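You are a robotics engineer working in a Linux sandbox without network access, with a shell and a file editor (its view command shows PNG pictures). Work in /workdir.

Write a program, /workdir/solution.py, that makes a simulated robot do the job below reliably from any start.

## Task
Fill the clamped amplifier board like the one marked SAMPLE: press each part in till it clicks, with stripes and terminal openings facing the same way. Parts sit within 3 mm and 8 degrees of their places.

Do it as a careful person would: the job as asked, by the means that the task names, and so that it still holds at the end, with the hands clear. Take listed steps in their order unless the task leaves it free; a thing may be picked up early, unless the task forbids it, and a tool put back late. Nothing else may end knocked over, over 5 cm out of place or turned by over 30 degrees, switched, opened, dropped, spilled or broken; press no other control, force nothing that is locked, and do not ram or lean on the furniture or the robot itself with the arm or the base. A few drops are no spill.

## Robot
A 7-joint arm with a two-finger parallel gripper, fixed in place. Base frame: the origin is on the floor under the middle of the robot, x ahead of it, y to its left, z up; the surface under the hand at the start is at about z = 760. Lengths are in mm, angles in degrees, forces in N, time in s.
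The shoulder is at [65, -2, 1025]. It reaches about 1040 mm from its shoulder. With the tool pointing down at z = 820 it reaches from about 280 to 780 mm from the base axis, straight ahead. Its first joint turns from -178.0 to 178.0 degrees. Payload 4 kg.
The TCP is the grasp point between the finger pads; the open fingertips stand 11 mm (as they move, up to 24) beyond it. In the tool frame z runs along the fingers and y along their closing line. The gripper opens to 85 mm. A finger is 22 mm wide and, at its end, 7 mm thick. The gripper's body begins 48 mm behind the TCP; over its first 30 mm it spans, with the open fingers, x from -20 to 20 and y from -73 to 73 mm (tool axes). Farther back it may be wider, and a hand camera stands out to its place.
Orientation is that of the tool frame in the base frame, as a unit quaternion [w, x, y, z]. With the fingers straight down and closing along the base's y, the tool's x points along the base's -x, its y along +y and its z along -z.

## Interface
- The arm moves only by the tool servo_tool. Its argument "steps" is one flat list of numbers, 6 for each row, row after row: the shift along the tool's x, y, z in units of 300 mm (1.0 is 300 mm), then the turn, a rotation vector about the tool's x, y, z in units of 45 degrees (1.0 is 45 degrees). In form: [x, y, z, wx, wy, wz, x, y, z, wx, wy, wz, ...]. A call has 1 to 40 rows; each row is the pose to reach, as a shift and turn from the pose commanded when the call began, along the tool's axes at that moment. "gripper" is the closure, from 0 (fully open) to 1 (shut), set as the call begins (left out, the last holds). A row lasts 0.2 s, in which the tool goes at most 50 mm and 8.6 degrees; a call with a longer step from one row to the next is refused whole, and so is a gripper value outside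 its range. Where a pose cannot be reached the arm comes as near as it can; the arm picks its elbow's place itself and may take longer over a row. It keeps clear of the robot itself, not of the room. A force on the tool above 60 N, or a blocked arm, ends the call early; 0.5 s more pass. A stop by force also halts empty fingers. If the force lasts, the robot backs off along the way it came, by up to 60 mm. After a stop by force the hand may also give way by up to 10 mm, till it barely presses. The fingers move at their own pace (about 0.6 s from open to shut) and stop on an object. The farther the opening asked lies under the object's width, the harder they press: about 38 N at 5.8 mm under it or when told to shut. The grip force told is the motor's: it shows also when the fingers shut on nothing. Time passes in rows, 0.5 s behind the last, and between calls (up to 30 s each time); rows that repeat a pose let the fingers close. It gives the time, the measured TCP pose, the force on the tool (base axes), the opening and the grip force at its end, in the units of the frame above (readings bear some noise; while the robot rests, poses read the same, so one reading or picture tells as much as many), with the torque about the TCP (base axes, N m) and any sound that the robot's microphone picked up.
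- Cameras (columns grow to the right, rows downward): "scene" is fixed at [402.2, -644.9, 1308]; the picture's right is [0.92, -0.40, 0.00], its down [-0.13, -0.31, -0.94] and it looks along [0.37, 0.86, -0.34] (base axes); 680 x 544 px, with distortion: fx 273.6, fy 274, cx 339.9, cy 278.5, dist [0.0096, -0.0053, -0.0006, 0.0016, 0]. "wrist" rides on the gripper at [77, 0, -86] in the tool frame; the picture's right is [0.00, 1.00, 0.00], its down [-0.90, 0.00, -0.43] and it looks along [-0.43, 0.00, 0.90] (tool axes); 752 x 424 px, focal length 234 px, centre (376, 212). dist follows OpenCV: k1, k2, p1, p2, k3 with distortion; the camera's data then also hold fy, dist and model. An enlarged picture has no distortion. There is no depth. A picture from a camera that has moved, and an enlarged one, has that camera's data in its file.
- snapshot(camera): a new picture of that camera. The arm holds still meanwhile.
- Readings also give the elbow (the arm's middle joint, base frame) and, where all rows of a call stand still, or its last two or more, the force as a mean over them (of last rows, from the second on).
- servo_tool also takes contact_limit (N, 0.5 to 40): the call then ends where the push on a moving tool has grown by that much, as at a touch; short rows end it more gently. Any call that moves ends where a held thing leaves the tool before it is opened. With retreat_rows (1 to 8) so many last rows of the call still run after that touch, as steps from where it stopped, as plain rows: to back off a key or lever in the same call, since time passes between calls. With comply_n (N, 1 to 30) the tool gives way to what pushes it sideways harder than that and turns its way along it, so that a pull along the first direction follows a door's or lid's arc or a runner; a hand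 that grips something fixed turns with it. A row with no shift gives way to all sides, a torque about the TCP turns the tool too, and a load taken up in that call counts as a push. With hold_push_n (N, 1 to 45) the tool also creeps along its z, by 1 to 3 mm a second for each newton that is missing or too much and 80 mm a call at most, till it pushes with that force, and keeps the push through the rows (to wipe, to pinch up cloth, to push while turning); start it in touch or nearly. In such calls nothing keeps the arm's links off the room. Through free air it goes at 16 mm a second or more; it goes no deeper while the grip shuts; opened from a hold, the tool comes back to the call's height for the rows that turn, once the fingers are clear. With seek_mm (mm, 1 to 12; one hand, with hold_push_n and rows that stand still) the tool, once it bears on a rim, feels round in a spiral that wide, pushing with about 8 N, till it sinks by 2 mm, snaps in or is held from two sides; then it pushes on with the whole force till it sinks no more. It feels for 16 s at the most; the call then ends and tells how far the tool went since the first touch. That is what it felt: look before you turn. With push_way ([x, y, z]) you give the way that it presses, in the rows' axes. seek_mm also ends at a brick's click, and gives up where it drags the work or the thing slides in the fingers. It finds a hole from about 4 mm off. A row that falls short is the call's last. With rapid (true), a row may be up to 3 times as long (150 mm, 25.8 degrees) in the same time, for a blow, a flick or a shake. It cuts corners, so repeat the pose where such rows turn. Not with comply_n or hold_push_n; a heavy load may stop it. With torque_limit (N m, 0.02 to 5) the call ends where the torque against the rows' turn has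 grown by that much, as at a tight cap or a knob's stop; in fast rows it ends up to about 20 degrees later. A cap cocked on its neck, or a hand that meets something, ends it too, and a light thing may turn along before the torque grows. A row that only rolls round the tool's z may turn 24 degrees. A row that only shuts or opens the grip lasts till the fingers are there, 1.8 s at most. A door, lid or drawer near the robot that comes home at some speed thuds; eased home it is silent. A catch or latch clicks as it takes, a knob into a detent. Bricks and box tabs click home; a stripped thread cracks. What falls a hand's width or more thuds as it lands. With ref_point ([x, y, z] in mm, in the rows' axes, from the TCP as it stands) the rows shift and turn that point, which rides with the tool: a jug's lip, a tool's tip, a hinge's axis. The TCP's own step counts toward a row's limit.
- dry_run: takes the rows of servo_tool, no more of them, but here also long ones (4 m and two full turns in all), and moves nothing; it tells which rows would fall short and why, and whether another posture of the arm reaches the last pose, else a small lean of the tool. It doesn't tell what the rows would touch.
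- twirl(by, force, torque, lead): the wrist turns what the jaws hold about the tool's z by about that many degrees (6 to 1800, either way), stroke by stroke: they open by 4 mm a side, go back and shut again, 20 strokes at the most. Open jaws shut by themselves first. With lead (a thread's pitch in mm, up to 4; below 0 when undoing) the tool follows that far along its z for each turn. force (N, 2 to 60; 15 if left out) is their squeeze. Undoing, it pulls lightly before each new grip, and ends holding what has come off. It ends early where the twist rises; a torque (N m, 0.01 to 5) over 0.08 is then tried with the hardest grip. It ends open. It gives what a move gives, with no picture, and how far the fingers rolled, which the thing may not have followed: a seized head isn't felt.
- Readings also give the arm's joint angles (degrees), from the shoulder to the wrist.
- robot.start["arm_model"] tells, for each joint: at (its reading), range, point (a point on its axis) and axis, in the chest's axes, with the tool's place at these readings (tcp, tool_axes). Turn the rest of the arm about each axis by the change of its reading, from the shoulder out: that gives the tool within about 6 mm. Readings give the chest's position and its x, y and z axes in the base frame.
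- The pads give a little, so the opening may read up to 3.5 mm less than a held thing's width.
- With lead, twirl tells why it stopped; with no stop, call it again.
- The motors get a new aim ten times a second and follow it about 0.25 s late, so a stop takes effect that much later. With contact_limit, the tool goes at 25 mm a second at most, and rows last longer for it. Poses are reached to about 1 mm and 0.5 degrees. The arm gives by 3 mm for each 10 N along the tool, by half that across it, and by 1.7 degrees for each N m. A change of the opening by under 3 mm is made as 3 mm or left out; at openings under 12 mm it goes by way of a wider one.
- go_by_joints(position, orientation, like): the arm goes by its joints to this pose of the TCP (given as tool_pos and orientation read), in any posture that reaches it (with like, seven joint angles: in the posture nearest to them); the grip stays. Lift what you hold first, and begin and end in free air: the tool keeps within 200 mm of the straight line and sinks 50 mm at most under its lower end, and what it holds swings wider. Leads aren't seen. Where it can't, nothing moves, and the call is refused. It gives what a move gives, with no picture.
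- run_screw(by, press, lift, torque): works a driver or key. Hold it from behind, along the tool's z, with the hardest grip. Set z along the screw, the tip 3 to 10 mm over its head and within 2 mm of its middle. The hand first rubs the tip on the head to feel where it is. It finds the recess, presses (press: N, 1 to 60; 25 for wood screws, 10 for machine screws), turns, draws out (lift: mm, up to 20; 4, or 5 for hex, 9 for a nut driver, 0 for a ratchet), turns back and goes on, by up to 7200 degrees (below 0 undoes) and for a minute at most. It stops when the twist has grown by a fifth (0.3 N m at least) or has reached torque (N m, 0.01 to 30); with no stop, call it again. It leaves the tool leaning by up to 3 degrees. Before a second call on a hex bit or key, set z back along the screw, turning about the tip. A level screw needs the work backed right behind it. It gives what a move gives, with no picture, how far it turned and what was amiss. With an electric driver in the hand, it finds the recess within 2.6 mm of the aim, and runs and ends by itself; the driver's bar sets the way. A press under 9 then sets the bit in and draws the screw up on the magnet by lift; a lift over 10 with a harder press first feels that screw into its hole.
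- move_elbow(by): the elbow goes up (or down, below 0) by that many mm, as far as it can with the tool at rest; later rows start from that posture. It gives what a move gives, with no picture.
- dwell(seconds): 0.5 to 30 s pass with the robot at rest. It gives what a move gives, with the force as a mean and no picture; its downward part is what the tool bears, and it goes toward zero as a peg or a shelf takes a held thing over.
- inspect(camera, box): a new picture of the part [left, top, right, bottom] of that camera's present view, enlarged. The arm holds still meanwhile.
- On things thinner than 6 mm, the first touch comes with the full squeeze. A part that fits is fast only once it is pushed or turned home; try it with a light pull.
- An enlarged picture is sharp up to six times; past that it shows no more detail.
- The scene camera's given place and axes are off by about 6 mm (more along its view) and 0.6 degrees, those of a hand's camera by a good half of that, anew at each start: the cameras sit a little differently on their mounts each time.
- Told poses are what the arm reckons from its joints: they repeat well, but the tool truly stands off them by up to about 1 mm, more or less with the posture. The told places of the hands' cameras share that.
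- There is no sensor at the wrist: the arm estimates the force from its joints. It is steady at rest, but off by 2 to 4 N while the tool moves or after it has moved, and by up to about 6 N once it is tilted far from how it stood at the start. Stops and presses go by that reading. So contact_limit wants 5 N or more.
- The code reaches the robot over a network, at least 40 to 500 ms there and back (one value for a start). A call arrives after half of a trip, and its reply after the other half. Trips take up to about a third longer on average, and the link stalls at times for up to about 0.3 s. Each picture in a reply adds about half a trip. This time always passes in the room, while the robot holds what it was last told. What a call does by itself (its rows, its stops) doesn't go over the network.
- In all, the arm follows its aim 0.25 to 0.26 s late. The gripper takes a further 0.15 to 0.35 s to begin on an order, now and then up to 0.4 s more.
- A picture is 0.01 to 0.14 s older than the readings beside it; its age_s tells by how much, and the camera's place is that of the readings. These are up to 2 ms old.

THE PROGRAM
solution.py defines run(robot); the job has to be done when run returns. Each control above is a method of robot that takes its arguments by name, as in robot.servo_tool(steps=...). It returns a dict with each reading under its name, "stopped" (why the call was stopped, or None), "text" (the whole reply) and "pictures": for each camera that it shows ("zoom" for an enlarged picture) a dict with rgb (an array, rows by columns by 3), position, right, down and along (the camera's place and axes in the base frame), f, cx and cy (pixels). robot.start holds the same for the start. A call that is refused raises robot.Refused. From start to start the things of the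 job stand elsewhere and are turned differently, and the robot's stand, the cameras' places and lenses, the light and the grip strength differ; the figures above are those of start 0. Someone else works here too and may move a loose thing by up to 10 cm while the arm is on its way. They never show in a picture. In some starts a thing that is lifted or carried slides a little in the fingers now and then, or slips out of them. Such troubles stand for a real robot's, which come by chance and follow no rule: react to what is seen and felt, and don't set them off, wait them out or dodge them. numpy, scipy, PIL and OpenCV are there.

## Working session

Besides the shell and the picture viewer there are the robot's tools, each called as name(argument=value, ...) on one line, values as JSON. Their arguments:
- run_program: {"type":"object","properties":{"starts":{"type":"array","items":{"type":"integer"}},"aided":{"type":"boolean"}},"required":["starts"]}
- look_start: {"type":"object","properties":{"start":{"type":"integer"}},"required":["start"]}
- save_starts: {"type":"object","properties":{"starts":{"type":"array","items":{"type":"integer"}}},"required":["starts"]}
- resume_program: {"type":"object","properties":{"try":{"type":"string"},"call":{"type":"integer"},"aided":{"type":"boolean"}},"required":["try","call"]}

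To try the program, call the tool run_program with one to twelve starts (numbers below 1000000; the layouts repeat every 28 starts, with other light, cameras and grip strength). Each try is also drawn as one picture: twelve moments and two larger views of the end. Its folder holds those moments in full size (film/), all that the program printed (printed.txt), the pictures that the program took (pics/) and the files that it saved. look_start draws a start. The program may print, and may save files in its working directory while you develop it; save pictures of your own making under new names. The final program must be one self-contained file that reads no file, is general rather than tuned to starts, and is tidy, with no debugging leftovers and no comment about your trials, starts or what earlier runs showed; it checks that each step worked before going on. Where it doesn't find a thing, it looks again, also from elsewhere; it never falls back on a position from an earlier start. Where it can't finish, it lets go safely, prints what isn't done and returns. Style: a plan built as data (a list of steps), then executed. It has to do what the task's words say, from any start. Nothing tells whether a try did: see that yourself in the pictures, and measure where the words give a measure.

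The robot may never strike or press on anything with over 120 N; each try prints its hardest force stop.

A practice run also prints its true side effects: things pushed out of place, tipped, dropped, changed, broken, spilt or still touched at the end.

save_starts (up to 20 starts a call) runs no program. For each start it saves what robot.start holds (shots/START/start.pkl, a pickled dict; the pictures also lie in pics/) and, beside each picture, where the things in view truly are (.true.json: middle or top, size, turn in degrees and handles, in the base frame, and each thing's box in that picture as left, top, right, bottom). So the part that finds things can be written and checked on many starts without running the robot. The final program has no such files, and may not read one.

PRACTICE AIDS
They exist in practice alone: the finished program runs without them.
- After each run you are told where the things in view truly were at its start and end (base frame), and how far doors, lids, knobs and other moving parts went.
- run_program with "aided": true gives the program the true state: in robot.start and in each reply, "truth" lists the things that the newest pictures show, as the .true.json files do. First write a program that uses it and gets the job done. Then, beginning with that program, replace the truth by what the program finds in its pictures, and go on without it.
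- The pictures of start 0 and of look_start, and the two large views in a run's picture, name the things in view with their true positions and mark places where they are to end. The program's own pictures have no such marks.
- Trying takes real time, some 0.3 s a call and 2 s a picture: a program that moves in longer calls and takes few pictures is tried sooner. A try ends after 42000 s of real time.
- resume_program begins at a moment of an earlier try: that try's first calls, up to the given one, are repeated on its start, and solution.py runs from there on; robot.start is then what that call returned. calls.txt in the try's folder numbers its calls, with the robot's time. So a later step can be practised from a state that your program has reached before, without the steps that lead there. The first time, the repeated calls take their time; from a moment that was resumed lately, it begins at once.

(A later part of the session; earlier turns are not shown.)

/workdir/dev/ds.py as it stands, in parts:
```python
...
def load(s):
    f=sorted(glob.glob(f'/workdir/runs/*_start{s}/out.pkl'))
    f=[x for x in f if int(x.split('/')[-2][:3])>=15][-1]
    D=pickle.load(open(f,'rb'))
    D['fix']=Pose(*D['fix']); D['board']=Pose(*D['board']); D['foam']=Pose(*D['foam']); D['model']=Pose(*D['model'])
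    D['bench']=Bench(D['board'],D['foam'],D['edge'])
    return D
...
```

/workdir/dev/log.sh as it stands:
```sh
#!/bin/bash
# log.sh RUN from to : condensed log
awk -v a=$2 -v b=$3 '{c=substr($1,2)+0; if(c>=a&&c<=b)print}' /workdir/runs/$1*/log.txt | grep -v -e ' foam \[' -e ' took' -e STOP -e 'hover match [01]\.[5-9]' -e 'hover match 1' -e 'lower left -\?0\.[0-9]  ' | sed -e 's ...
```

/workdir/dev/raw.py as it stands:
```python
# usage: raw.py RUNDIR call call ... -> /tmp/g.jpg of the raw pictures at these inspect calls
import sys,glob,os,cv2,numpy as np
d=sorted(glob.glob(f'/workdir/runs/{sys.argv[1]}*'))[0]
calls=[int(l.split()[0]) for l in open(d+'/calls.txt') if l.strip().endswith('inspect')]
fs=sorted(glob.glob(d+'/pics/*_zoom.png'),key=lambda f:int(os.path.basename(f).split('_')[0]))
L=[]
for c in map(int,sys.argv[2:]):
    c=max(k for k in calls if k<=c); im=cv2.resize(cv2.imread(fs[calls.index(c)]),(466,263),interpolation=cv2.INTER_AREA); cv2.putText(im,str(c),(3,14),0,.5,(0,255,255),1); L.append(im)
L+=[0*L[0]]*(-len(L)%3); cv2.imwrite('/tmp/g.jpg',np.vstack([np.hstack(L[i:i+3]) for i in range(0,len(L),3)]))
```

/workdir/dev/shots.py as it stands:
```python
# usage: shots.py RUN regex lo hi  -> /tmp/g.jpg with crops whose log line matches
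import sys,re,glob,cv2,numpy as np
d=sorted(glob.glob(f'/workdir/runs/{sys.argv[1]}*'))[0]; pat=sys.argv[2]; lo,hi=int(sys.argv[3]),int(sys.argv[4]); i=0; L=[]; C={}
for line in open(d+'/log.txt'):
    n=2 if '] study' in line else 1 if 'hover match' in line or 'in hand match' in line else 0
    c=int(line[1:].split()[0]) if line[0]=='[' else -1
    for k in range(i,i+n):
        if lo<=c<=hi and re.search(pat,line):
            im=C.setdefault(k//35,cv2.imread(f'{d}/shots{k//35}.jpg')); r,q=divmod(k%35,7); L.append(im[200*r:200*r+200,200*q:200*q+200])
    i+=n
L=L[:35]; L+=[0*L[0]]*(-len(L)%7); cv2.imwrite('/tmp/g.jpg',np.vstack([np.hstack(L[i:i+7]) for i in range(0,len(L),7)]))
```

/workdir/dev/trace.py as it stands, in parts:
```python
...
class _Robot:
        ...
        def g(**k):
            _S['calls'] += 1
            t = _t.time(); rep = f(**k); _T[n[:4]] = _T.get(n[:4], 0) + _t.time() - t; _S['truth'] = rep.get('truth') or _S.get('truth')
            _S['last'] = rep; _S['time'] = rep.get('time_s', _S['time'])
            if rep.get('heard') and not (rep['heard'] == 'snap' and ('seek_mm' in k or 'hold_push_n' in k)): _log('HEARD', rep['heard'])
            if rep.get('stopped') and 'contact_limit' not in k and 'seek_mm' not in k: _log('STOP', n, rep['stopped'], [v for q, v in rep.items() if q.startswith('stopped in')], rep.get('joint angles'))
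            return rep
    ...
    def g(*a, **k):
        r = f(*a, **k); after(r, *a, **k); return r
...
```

run_program(starts=[17,22,0,6], aided=true)

```text
start 17: the program ran to its end; ended at 1802 s after 785 calls; force stops 0; side effects: pcb choke is still touched; picture: runs/025_start17/film.png
truly, at the start (base frame, mm): red plug fuse middle [412.0, 181.0, 763.0], turned 7.0 degrees; blue plug fuse middle [513.0, 217.0, 777.0], turned -45.0 degrees; yellow film capacitor middle [476.0, 168.0, 779.0], turned -135.0 degrees; yellow film capacitor middle [434.0, 146.0, 765.0], turned -148.0 degrees; grey terminal block middle [780.0, 115.0, 766.0], turned 99.0 degrees; grey terminal block middle [655.0, 145.0, 779.0], turned -135.0 degrees; orange relay middle [448.0, 209.0, 768.0], turned 141.0 degrees; orange relay middle [542.0, 360.0, 768.0], turned 165.0 degrees; copper choke middle [620.0, 115.0, 781.0], turned -135.0 degrees; copper choke middle [751.0, -12.0, 769.0], turned -141.0 degrees; slim green capacitor middle [675.0, 245.0, 766.0], turned -66.0 degrees; slim green capacitor middle [642.0, 86.0, 781.0], turned -140.0 degrees; slim purple capacitor middle [591.0, -30.0, 766.0], turned -93.0 degrees; slim purple capacitor middle [708.0, 84.0, 766.0], turned 14.0 degrees; heat sink middle [663.0, -38.0, 771.0], turned 20.0 degrees; large black capacitor middle [549.0, 37.0, 772.0], turned -13.0 degrees
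truly, at the end (base frame, mm): red plug fuse middle [412.0, 181.0, 763.0], turned 7.0 degrees; blue plug fuse middle [517.0, 217.0, 777.0], turned -45.0 degrees; yellow film capacitor middle [479.0, 168.0, 779.0], turned -135.0 degrees; yellow film capacitor middle [462.0, 323.0, 788.0], turned -45.0 degrees; grey terminal block middle [326.0, 398.0, 788.0], turned -45.0 degrees; grey terminal block middle [658.0, 146.0, 779.0], turned -135.0 degrees; orange relay middle [588.0, 179.0, 781.0], turned -123.0 degrees; orange relay middle [351.0, 373.0, 788.0], turned -45.0 degrees; copper choke middle [612.0, 179.0, 789.0], turned 46.0 degrees; copper choke middle [485.0, 359.0, 789.0], turned 133.0 degrees; slim green capacitor middle [394.0, 391.0, 790.0], turned -45.0 degrees; slim green capacitor middle [646.0, 88.0, 781.0], turned -140.0 degrees; slim purple capacitor middle [411.0, 374.0, 790.0], turned -45.0 degrees; slim purple capacitor middle [428.0, 357.0, 790.0], turned -45.0 degrees; heat sink middle [452.0, 393.0, 795.0], turned 135.0 degrees; large black capacitor middle [389.0, 456.0, 798.0], turned -45.0 degrees
fit C1: the large capacitor is no longer where it was
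fit K2: the relay is not between the fingers
fit K2: the relay is not between the fingers
fit F1: there is no room to take the red fuse
fit F1: there is no room to take the red fuse
fit L2: the pins of the choke do not find the slot
END fitted 12 real s 2405 {'serv': 1964, 'snap': 1, 'insp': 149, 'move': 27} troubles 8 MB 918 cpu 235

start 22: the program ran to its end; ended at 3109 s after 1241 calls; force stops 0; side effects: none; picture: runs/025_start22/film.png
truly, at the start (base frame, mm): red plug fuse middle [788.0, 188.0, 763.0], turned 137.0 degrees; blue plug fuse middle [841.0, 102.0, 763.0], turned -35.0 degrees; yellow film capacitor middle [559.0, 88.0, 765.0], turned 43.0 degrees; yellow film capacitor middle [611.0, 7.0, 765.0], turned 121.0 degrees; grey terminal block middle [704.0, 45.0, 766.0], turned 35.0 degrees; grey terminal block middle [811.0, 148.0, 766.0], turned -158.0 degrees; orange relay middle [719.0, 0.0, 768.0], turned 44.0 degrees; orange relay middle [463.0, 220.0, 768.0], turned 43.0 degrees; copper choke middle [741.0, 243.0, 769.0], turned 14.0 degrees; copper choke middle [441.0, 248.0, 769.0], turned -64.0 degrees; slim green capacitor middle [505.0, 177.0, 766.0], turned 99.0 degrees; slim green capacitor middle [729.0, 102.0, 766.0], turned -68.0 degrees; slim purple capacitor middle [666.0, -11.0, 766.0], turned 59.0 degrees; slim purple capacitor middle [534.0, 284.0, 766.0], turned -124.0 degrees; heat sink middle [667.0, 179.0, 787.0], turned -135.0 degrees; large black capacitor middle [607.0, 364.0, 772.0], turned -52.0 degrees
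truly, at the end (base frame, mm): red plug fuse middle [788.0, 188.0, 763.0], turned 137.0 degrees; blue plug fuse middle [410.0, 446.0, 786.0], turned -45.0 degrees; yellow film capacitor middle [650.0, 149.0, 778.0], turned 137.0 degrees; yellow film capacitor middle [498.0, 358.0, 788.0], turned -45.0 degrees; grey terminal block middle [361.0, 434.0, 788.0], turned -45.0 degrees; grey terminal block middle [438.0, 357.0, 788.0], turned -45.0 degrees; orange relay middle [387.0, 408.0, 788.0], turned -45.0 degrees; orange relay middle [616.0, 217.0, 781.0], turned 160.0 degrees; copper choke middle [543.0, 372.0, 789.0], turned -43.0 degrees; copper choke middle [520.0, 395.0, 789.0], turned 133.0 degrees; slim green capacitor middle [429.0, 427.0, 790.0], turned -44.0 degrees; slim green capacitor middle [480.0, 376.0, 790.0], turned -45.0 degrees; slim purple capacitor middle [446.0, 410.0, 790.0], turned -46.0 degrees; slim purple capacitor middle [463.0, 393.0, 790.0], turned -45.0 degrees; heat sink middle [667.0, 178.0, 786.0], turned -133.0 degrees; large black capacitor middle [452.0, 463.0, 798.0], turned -47.0 degrees
fit C8: the film capacitor does not come upright
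fit C8: the film capacitor does not come upright
fit C1: the arm was stopped on its way: stopped in row 19: the held thing left the tool; the commanded pose is now the measured one
fit K2: the arm was stopped on its way: stopped in row 8: the held thing left the tool; the commanded pose is now the measured one
fit K2: the relay is not between the fingers
fit F2: there is no room to take the blue fuse
fit F1: there is no room to take the red fuse
END fitted 15 real s 3835 {'serv': 2958, 'snap': 1, 'insp': 296, 'move': 49} troubles 8 MB 1075 cpu 345

start 0: the program ran to its end; ended at 3260 s after 1244 calls; force stops 0; side effects: pcb relay is still touched; picture: runs/025_start0/film.png
truly, at the start (base frame, mm): red plug fuse middle [477.0, 108.0, 763.0], turned 71.0 degrees; blue plug fuse middle [560.0, 38.0, 763.0], turned -37.0 degrees; yellow film capacitor middle [570.0, 2.0, 765.0], turned -20.0 degrees; yellow film capacitor middle [624.0, 283.0, 765.0], turned 42.0 degrees; grey terminal block middle [576.0, 326.0, 766.0], turned 21.0 degrees; grey terminal block middle [517.0, 58.0, 766.0], turned 167.0 degrees; orange relay middle [692.0, 70.0, 768.0], turned -157.0 degrees; orange relay middle [765.0, 136.0, 768.0], turned 28.0 degrees; copper choke middle [783.0, 66.0, 769.0], turned 125.0 degrees; copper choke middle [391.0, 221.0, 769.0], turned -158.0 degrees; slim green capacitor middle [452.0, 203.0, 766.0], turned 113.0 degrees; slim green capacitor middle [693.0, -37.0, 766.0], turned -77.0 degrees; slim purple capacitor middle [726.0, 180.0, 766.0], turned 111.0 degrees; slim purple capacitor middle [428.0, 195.0, 766.0], turned -45.0 degrees; heat sink middle [627.0, -25.0, 771.0], turned 90.0 degrees; large black capacitor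 middle [699.0, 247.0, 773.0], turned 52.0 degrees
truly, at the end (base frame, mm): yellow film capacitor middle [462.0, 323.0, 788.0], turned 135.0 degrees; yellow film capacitor middle [625.0, 283.0, 765.0], turned 44.0 degrees; grey terminal block middle [402.0, 322.0, 788.0], turned -45.0 degrees; grey terminal block middle [326.0, 398.0, 788.0], turned -45.0 degrees; orange relay middle [611.0, 160.0, 781.0], turned -26.0 degrees; orange relay middle [351.0, 373.0, 788.0], turned -45.0 degrees; copper choke middle [485.0, 359.0, 789.0], turned -42.0 degrees; copper choke middle [508.0, 337.0, 789.0], turned 135.0 degrees; slim green capacitor middle [445.0, 340.0, 790.0], turned -45.0 degrees; slim green capacitor middle [394.0, 391.0, 791.0], turned -45.0 degrees; slim purple capacitor middle [411.0, 374.0, 790.0], turned -45.0 degrees; heat sink middle [452.0, 393.0, 795.0], turned 134.0 degrees; large black capacitor middle [417.0, 427.0, 798.0], turned -45.0 degrees; large black capacitor middle [389.0, 456.0, 798.0], turned -45.0 degrees; ribbed silver knob middle [426.0, 298.0, 802.0], turned -75.0 degrees; ribbed silver knob middle [449.0, 275.0, 802.0], turned 135.0 degrees
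fit K2: the relay is not between the fingers
fit K2: the relay is not between the fingers
fit C8: there is no room to take the film capacitor
fit C8: there is no room to take the film capacitor
fit C8: there is no room to take the film capacitor
fit C8: there is no room to take the film capacitor
fit K2: the relay is not between the fingers
END fitted 16 real s 3827 {'serv': 2971, 'snap': 1, 'insp': 309, 'move': 80} troubles 8 MB 864 cpu 349

start 6: the program ran to its end; ended at 2985 s after 1294 calls; force stops 0; side effects: fuse was pushed out of place; picture: runs/025_start6/film.png
truly, at the start (base frame, mm): red plug fuse middle [747.0, 135.0, 763.0], turned -39.0 degrees; blue plug fuse middle [657.0, 146.0, 763.0], turned -109.0 degrees; yellow film capacitor middle [435.0, 332.0, 765.0], turned -116.0 degrees; yellow film capacitor middle [496.0, 173.0, 765.0], turned -46.0 degrees; grey terminal block middle [340.0, 321.0, 766.0], turned -75.0 degrees; grey terminal block middle [714.0, 98.0, 766.0], turned 143.0 degrees; orange relay middle [526.0, 246.0, 780.0], turned -135.0 degrees; orange relay middle [421.0, 226.0, 768.0], turned 82.0 degrees; copper choke middle [508.0, 278.0, 780.0], turned 71.0 degrees; copper choke middle [693.0, 178.0, 769.0], turned -66.0 degrees; slim green capacitor middle [535.0, 159.0, 766.0], turned 78.0 degrees; slim green capacitor middle [459.0, 197.0, 766.0], turned -114.0 degrees; slim purple capacitor middle [497.0, 479.0, 766.0], turned -63.0 degrees; slim purple capacitor middle [628.0, 96.0, 766.0], turned -59.0 degrees; heat sink middle [729.0, 219.0, 771.0], turned -123.0 degrees; large black capacitor middle [517.0, 412.0, 772.0], turned 135.0 degrees
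truly, at the end (base frame, mm): red plug fuse middle [747.0, 135.0, 763.0], turned -39.0 degrees; blue plug fuse middle [339.0, 516.0, 786.0], turned 135.0 degrees; yellow film capacitor middle [445.0, 410.0, 788.0], turned -45.0 degrees; yellow film capacitor middle [427.0, 429.0, 788.0], turned -44.0 degrees; grey terminal block middle [290.0, 504.0, 788.0], turned -44.0 degrees; grey terminal block middle [367.0, 428.0, 788.0], turned -45.0 degrees; orange relay middle [341.0, 453.0, 788.0], turned -45.0 degrees; orange relay middle [316.0, 479.0, 788.0], turned -45.0 degrees; copper choke middle [472.0, 443.0, 789.0], turned -48.0 degrees; copper choke middle [450.0, 465.0, 789.0], turned 137.0 degrees; slim green capacitor middle [409.0, 446.0, 790.0], turned -48.0 degrees; slim green capacitor middle [358.0, 497.0, 790.0], turned -46.0 degrees; slim purple capacitor middle [392.0, 463.0, 790.0], turned -45.0 degrees; slim purple capacitor middle [375.0, 480.0, 790.0], turned -45.0 degrees; heat sink middle [416.0, 499.0, 795.0], turned -45.0 degrees; large black capacitor middle [382.0, 533.0, 798.0], turned -46.0 degrees
fit HS1: the heat sink is no longer where it was
fit F2: the arm was stopped on its way: stopped in row 5: the held thing left the tool; the commanded pose is now the measured one
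fit F2: the arm was stopped on its way: stopped in row 28: the held thing left the tool; the commanded pose is now the measured one
fit F1: there is no room to take the red fuse
fit F1: there is no room to take the red fuse
fit K2: the relay is stuck in the foam
fit F1: there is no room to take the red fuse
END fitted 18 real s 3955 {'serv': 3029, 'snap': 4, 'insp': 253, 'move': 54} troubles 8 MB 1017 cpu 335
```

```bash
awk 'NR%5==2' /tmp/mon.txt | cut -c1-130 | head -30
```

```text
(no output)
```

```bash
cd /workdir; cat /tmp/mon.txt | head -3; pgrep -f mon.sh; cat > dev/tr.sh <<'E'
#!/bin/bash
# tr.sh RUN [before] : log lines leading up to each trouble
/workdir/dev/log.sh $1 0 99999 | grep -B${2:-4} -e TROUBLE -e HEARD | sed -e 's/ J \[.*//' -e 's/; the commanded pose.*//' | cut -c1-110
E
chmod +x dev/tr.sh; for s in 17 0; do echo "#### $s"; dev/tr.sh 025_start$s 3; done
```

```text
bash: line 257: setsid: command not found
#### 17
[154] L -2.0
[163] large cap at [-11.8 -0.5 11.3] t90 s0.79 m1.3 4 E [0.5 0.2 -0.6] y1 t90
[163] PLAN stand large cap lean 45 w 25.0 m0.43
[165] TROUBLE the large cap is no longer where it was
--
[514] seek [-0.3, -0.5, -3.8] None sank
[515] ih [-0.1 -0. -0.1] turn 0.0 E [-0.1 -0.3 2.9] y-1 t1
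[515] INS purple cap 8 off [0.3 -0.5 -1.6]
[516] HEARD snap
--
[634] L -1.2 touch
[642] relay at [-16.2 0.6 6.6] t2 s0.93 m4.5 180 E [-2.1 0.5 -3.3] y-0 t90
[642] PLAN insert relay lean 2 w 16.0 m0.37
[647] TROUBLE the relay is not between the fingers
--
[654] == K2
[660] relay at [-18.7 -0.1 6.9] t2 s0.91 m0.8 180 E [-1.2 0.9 -3. ] y-0 t90
[660] PLAN insert relay lean 2 w 16.0 m0.38
[665] TROUBLE the relay is not between the fingers
--
[689] INS knob 12 off [0.4 -0.2 -4.6]
[691] == F1
[697] red fuse at [-139.3 -124.2 -11.5] t90 s0.85 m0.2 1 E [0.1 0.2 -0.4] y1 t90
[697] TROUBLE there is no room to take the red fuse
[698] == F1
[704] red fuse at [-139.4 -124. -11.6] t90 s0.85 m0.0 0 E [0.1 0.2 -0.4] y1 t90
[704] TROUBLE there is no room to take the red fuse
--
[736] L 6.1 touch
[739] L 6.3 touch
[742] L 6.2 touch
[743] TROUBLE the pins of the choke do not find the slot
--
[756] L 6.3 touch
[759] L 6.0 touch
[762] L 6.2 touch
[763] TROUBLE the pins of the choke do not find the slot
--
[778] L 6.0 touch
[781] L 6.1 touch
[784] L 6.1 touch
[785] TROUBLE the pins of the choke do not find the slot
#### 0
[162] L 1.6 touch
[163] seek [-0.1, -0.6, -3.1] snap sank
[163] INS green cap 2 off [0.3 -0.6 -1.6]
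[164] HEARD pop
--
[931] L -1.1 touch
[939] relay at [-14.8 -4.1 6.3] t2 s0.92 m3.3 88 E [-1.1 2.6 -4. ] y-0 t90
[939] PLAN insert relay lean 2 w 16.0 m0.36
[943] TROUBLE the relay is not between the fingers
--
[950] == K2
[956] relay at [-13.1 -5. 6.1] t3 s0.89 m4.4 180 E [-1.3 2.1 -4.2] y-0 t90
[956] PLAN insert relay lean 3 w 16.0 m0.34
[960] TROUBLE the relay is not between the fingers
[968] relay at [-15.7 -6.7 6.2] t1 s0.92 m2.9 2 E [-1.4 1.8 -4.1] y1 t90
[968] == C8
[974] film cap at [-59.8 98.5 -9. ] t90 s0.80 m1.5 1 E [-0.2 1.3 -0.3] y-0 t90
[974] TROUBLE there is no room to take the film cap
[975] == C8
[981] film cap at [-60.4 98.5 -9. ] t90 s0.80 m0.0 0 E [-0.2 1.3 -0.3] y-0 t90
[981] TROUBLE there is no room to take the film cap
--
[1161] sample l5 l6 h7 c9 c8 r3 b6 g5 p7 p6 g7 f8 f-1 t-5 r8 r-1 t7 k9 k7
[1161] == C8
[1167] film cap at [-62.8 94.9 -10.2] t89 s0.74 m1.4 1 E [0.3 1. -1.6] y0 t90
[1167] TROUBLE there is no room to take the film cap
[1168] == C8
[1174] film cap at [-62.7 95.1 -9.8] t90 s0.79 m0.4 179 E [0.1 1. -1.2] y0 t90
[1174] TROUBLE there is no room to take the film cap
--
[1198] L -1.5
[1204] relay at [75.5 60.9 6.1] t1 s0.96 m2.0 1 E [2.2 2.3 -4.2] y-0 t90
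[1204] PLAN insert relay lean 1 w 16.0 m0.81
[1209] TROUBLE the relay is not between the fingers
--
[1230] L -1.2
[1239] relay at [11.5 1.1 5.9] t2 s0.90 m2.4 89 E [-0.7 -1.4 -4.4] y-0 t90
[1239] PLAN insert relay lean 1 w 16.0 m0.79
[1244] TROUBLE the relay is not between the fingers
```

```bash
cd /workdir; for s in 22 6; do echo "#### $s"; dev/tr.sh 025_start$s 3; done; dev/log.sh 025_start17 165 200 | head -4 | cut -c1-100;  dev/log.sh 025_start22 0 9999 | grep "film cap" | head -12 | cut -c1-100; python3 -c "
import pickle
S=pickle.load(open('runs/025_start0/state.pkl','rb'))['states']; print(sorted(S[1161]['fitted']))"
```

```text
#### 22
[276] film cap at [46.6 -24.8 6.7] t1 s0.73 m0.8 180 E [0.3 -0.2 0.4] y0 t0
[276] PLAN stand film cap lean 1 w 18.0 m0.73
[283] ih [0.2 -0.1 0.1] turn 0.0 E [-0.2 -0.1 0. ] y-0 t1
[287] TROUBLE the film cap does not come upright
--
[382] film cap at [47. -25.3 6.3] t1 s0.99 m1.3 180 E [0.1 0.1 -0. ] y0 t0
[382] PLAN stand film cap lean 0 w 18.0 m0.73
[389] ih [-0. 0. -0.] turn 0.0 E [-0. -0.2 0.3] y0 t1
[393] TROUBLE the film cap does not come upright
--
[506] L -1.7
[515] large cap at [-22.2 3.2 11. ] t90 s0.79 m4.0 18
[515] PLAN stand large cap lean 45 w 25.0 m0.16
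[522] TROUBLE stopped in row 19: the held thing left the tool
--
[725] == K2
[731] relay at [-133.5 -102.2 -6.1] t90 s0.86 m0.4 0 E [-0.3 0.6 0.6] y0 t90
[731] PLAN lay relay lean 0 w 20.0 m0.84
[738] TROUBLE stopped in row 8: the held thing left the tool
--
[790] L -1.3
[798] relay at [-22.7 0.4 6.6] t2 s0.83 m1.9 88 E [-1.1 -1.7 -2.7] y1 t90
[798] PLAN insert relay lean 2 w 16.0 m0.80
[802] TROUBLE the relay is not between the fingers
--
[1168] INS purple cap 14 off [0.1 -0.2 -2.5]
[1170] == F2
[1176] blue fuse at [220.7 68.7 -11.5] t90 s0.89 m0.1 1 E [0.5 0.6 0.2] y1 t90
[1176] TROUBLE there is no room to take the blue fuse
--
[1225] INS blue fuse 15 off [0.4 -0.4 -0.3]
[1227] == F1
[1234] red fuse at [123.3 99.8 -11.5] t90 s0.86 m0.3 0 E [-0.2 -0.6 0.2] y-1 t90
[1234] TROUBLE there is no room to take the red fuse
[1235] == F1
[1241] red fuse at [121.1 101.8 -11.5] t90 s0.86 m0.0 0 E [-0.2 -0.6 0.2] y-1 t90
[1241] TROUBLE there is no room to take the red fuse
#### 6
[531] found 11 missing [] low []
[537] heat sink at [80.4 145.4 -3.3] t90 s1.01 m0.4 1 E [-0.5 -0.5 -0.6] y-1 t90
[537] PLAN lay heat sink lean 30 w 35.0 m-0.36
[539] TROUBLE the heat sink is no longer where it was
--
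[930] ih [0. 0. 0.] turn 0.0 E [2.4 -0.8 0.1] y0 t2
[939] blue fuse at [74.6 63.1 5.7] t3 s0.80 m1.8 3 E [-0. -0.8 -0.5] y0 t0
[939] PLAN insert blue fuse lean 2 w 5.0 m0.73
[945] TROUBLE stopped in row 5: the held thing left the tool
--
[968] L 0.4 touch
[976] blue fuse at [23.3 8.7 2.4] t90 s0.75 m1.0 1 E [-1.2 0.2 0.2] y-0 t90
[976] PLAN stand blue fuse lean 64 w 19.0 m-0.03
[983] TROUBLE stopped in row 28: the held thing left the tool
--
[1022] found 4 missing [] low []
[1022] == F1
[1028] red fuse at [226.1 31.9 -11.5] t90 s0.79 m0.1 0 E [-0.5 -0.2 -0.7] y1 t90
[1028] TROUBLE there is no room to take the red fuse
[1029] == F1
[1035] red fuse at [226.2 33.2 -11.4] t90 s0.82 m0.1 1 E [-0.6 -0.2 -0.7] y1 t90
[1035] TROUBLE there is no room to take the red fuse
--
[1042] relay at [-7.1 -45. 8. ] t0 s0.96 m1.6 1 E [0.1 -0.5 -1.2] y-0 t0
[1042] PLAN stand relay lean 30 w 20.0 m0.58
[1050] foam came along True t51 21.5
[1051] TROUBLE the relay is stuck in the foam
--
[1279] INS blue fuse 18 off [0.3 -0.6 1.7]
[1281] == F1
[1287] red fuse at [221.4 50. -11.5] t90 s0.80 m0.2 1 E [-0.4 -0.2 -0.7] y-0 t90
[1287] TROUBLE there is no room to take the red fuse
[1288] == F1
[1294] red fuse at [219.7 50.1 -11.5] t90 s0.83 m0.1 1 E [-0.5 -0.1 -0.7] y1 t90
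[1294] TROUBLE there is no room to take the red fuse
[165] TROUBLE the large cap is no longer where it was J [-35. 56. -47. 107. -24. 15. 97.]
[174] NOT FOUND large cap at [-11.8 -0.5 11.3] t90 s0.79 
[90] film cap at [124. -151.6 -9.1] t90 s0.91 m0.2 1 E [-0.5 0. 0.6] y-0 t90
[90] PLAN lay film cap lean 0 w 18.0 m0.87
[106] film cap at [-24.8 0.9 5. ] t90 s0.85 m1.2 0 E [0.5 -0.8 1.7] y1 t90
[106] PLAN stand film cap lean 64 w 18.0 m0.22
[122] film cap at [47.3 -23.1 6.6] t2 s0.69 m2.0 2 E [0.3 -0. 0.3] y0 t0
[122] PLAN stand film cap lean 1 w 18.0 m0.67
[139] film cap at [46.8 -24.5 6.5] t1 s0.82 m1.1 1 E [-0. 0.3 0.2] y1 t0
[139] PLAN stand film cap lean 1 w 18.0 m0.69
[155] film cap at [46.6 -24.9 6.3] t1 s0.83 m1.2 1 E [-0.4 0.1 -0. ] y0 t0
[155] PLAN insert film cap lean 1 w 18.0 m0.35
[165] INS film cap 2 off [0.2 0.8 -0.5]
[173] film cap at [30. -134.4 -9.5] t90 s0.86 m0.7 0 E [-0.4 0.8 0.2] y0 t90
['BASS', 'C1', 'C2', 'C3', 'C4', 'C5', 'C6', 'C7', 'F1', 'F2', 'HS1', 'J2', 'K1', 'L1', 'L2', 'VOL']
```

```bash
cd /workdir; python3 dev/shots.py 025_start0 "relay" 915 945; cp /tmp/g.jpg /tmp/1.jpg; python3 dev/shots.py 025_start17 "large|hover" 160 175; cp /tmp/g.jpg /tmp/2.jpg;  python3 dev/raw.py 025_start17 165 172 174; cp /tmp/g.jpg /tmp/3.jpg; python3 dev/raw.py 025_start0 1159 1161 939 ; cp /tmp/g.jpg /tmp/4.jpg; python3 dev/raw.py 025_start6 537 539 548; python3 - <<'E'
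import cv2,numpy as np
L=[cv2.imread(f'/tmp/{n}.jpg') for n in ('1','3','4','g')]; L[0]=L[0][:200,:1398]
cv2.imwrite('/tmp/g.jpg',np.vstack(L))
E
dev/log.sh 025_start6 539 700 | grep -e heat -e found| cut -c1-100
```

```text
[539] TROUBLE the heat sink is no longer where it was J [38. 53. 7. 75. 25. 30. -57.]
[546] heat sink at [56.8 126.6 -3.6] t90 s0.93 m30.2 2 E [-0.4 -0.2 -0.8] y-0 t90
[552] heat sink at [56.7 126.5 -3.6] t90 s0.99 m0.0 0 E [-0.4 -0.2 -0.8] y-0 t90
[552] PLAN lay heat sink lean 15 w 40.0 m0.24
[569] heat sink at [23.2 8.2 9.2] t90 s0.70 m2.0 180 E [0.1 -1.3 -1. ] y0 t90
[569] PLAN stand heat sink lean 60 w 40.0 m0.24
[584] heat sink at [74.2 59.7 13.7] t0 s0.72 m1.6 0 E [-0.2 -1.3 -0.5] y0 t0
[584] PLAN insert heat sink lean 0 w 22.0 m0.63
[594] INS heat sink 9 off [-0.3 0.1 -0. ]
```

View /tmp/g.jpg

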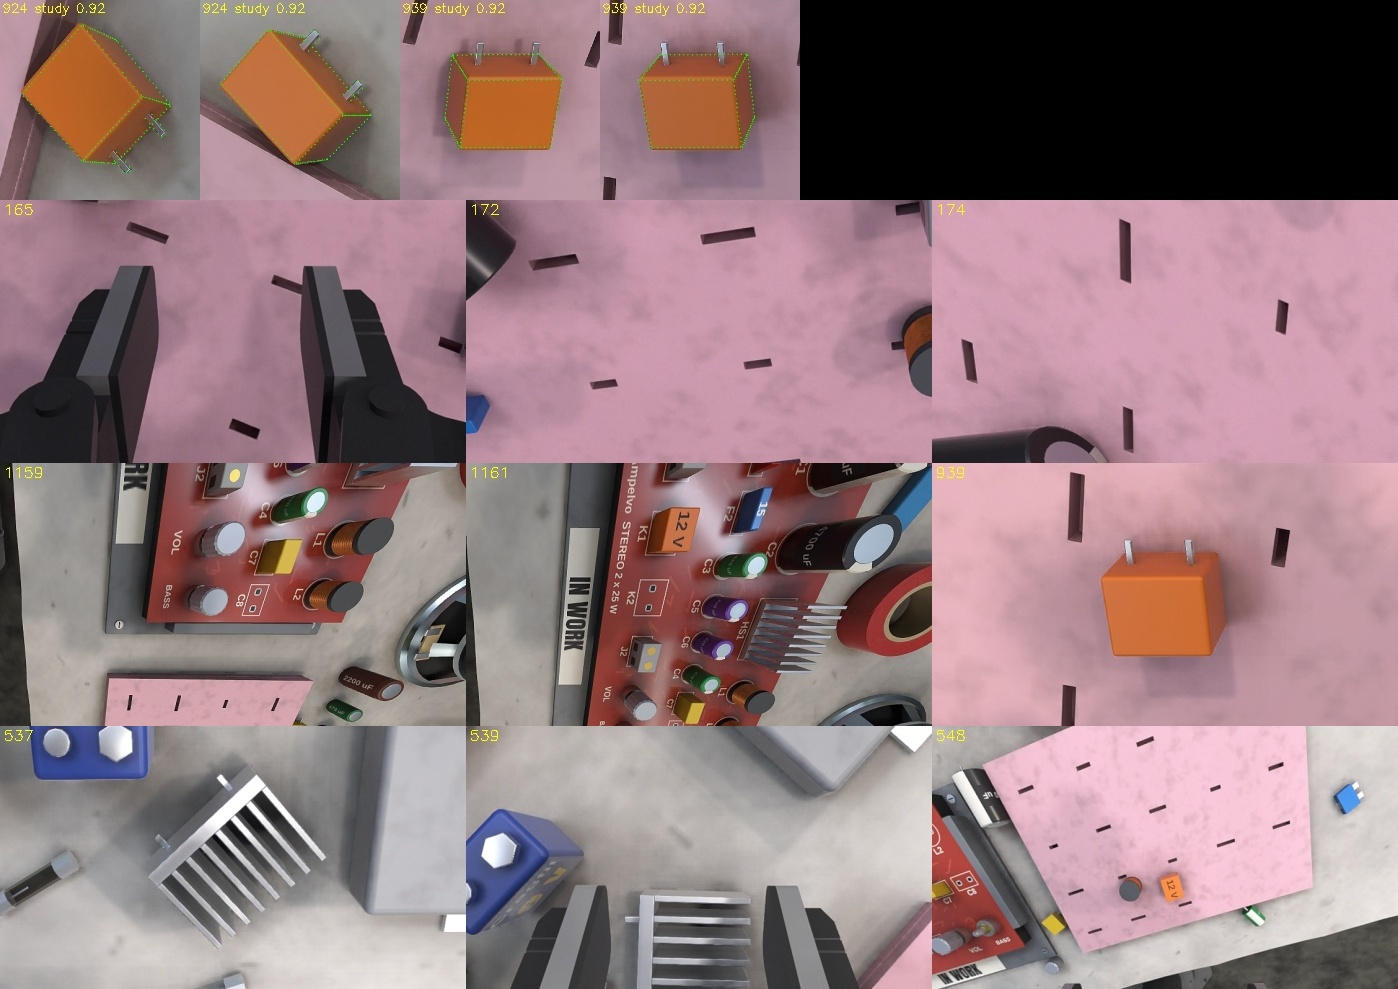

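```bash
cd /workdir && wc -l src/* dev/*
```

```text
   279 src/p1_base.py
   189 src/p2_camera.py
   295 src/p3_shapes.py
    57 src/p3b_hand.py
   140 src/p4_fit.py
   203 src/p5_bench.py
   183 src/p5b_setup.py
   140 src/p6_eyes.py
   228 src/p7_plan.py
   436 src/p8_job.py
    60 dev/ba.py
     2 dev/build.sh
    37 dev/calib0.py
    23 dev/ds.py
    16 dev/dv.py
    21 dev/e1.py
    26 dev/e2.py
     4 dev/ed.py
    21 dev/ex1.py
    15 dev/ex2.py
    68 dev/ex3.py
    76 dev/ex4.py
    13 dev/ex5.py
    19 dev/grip_meas.py
    24 dev/ld.py
    27 dev/lib0.py
     9 dev/load.py
     3 dev/log.sh
     2 dev/mk.sh
     3 dev/mon.sh
    11 dev/mont.py
    35 dev/off.py
    26 dev/ph1.py
    15 dev/ph2.py
    27 dev/ph3.py
    27 dev/ph4.py
    32 dev/ph5.py
    36 dev/ph_common.py
     9 dev/raw.py
    16 dev/res.py
    16 dev/resume.sh
    20 dev/rp.py
    11 dev/shots.py
     9 dev/t1.py
    16 dev/t2.py
    24 dev/t3.py
    48 dev/t4.py
    64 dev/t5.py
    30 dev/t6.py
    24 dev/t7.py
    14 dev/t8.py
    12 dev/t9.py
     3 dev/tr.sh
   115 dev/trace.py
  3259 total
```

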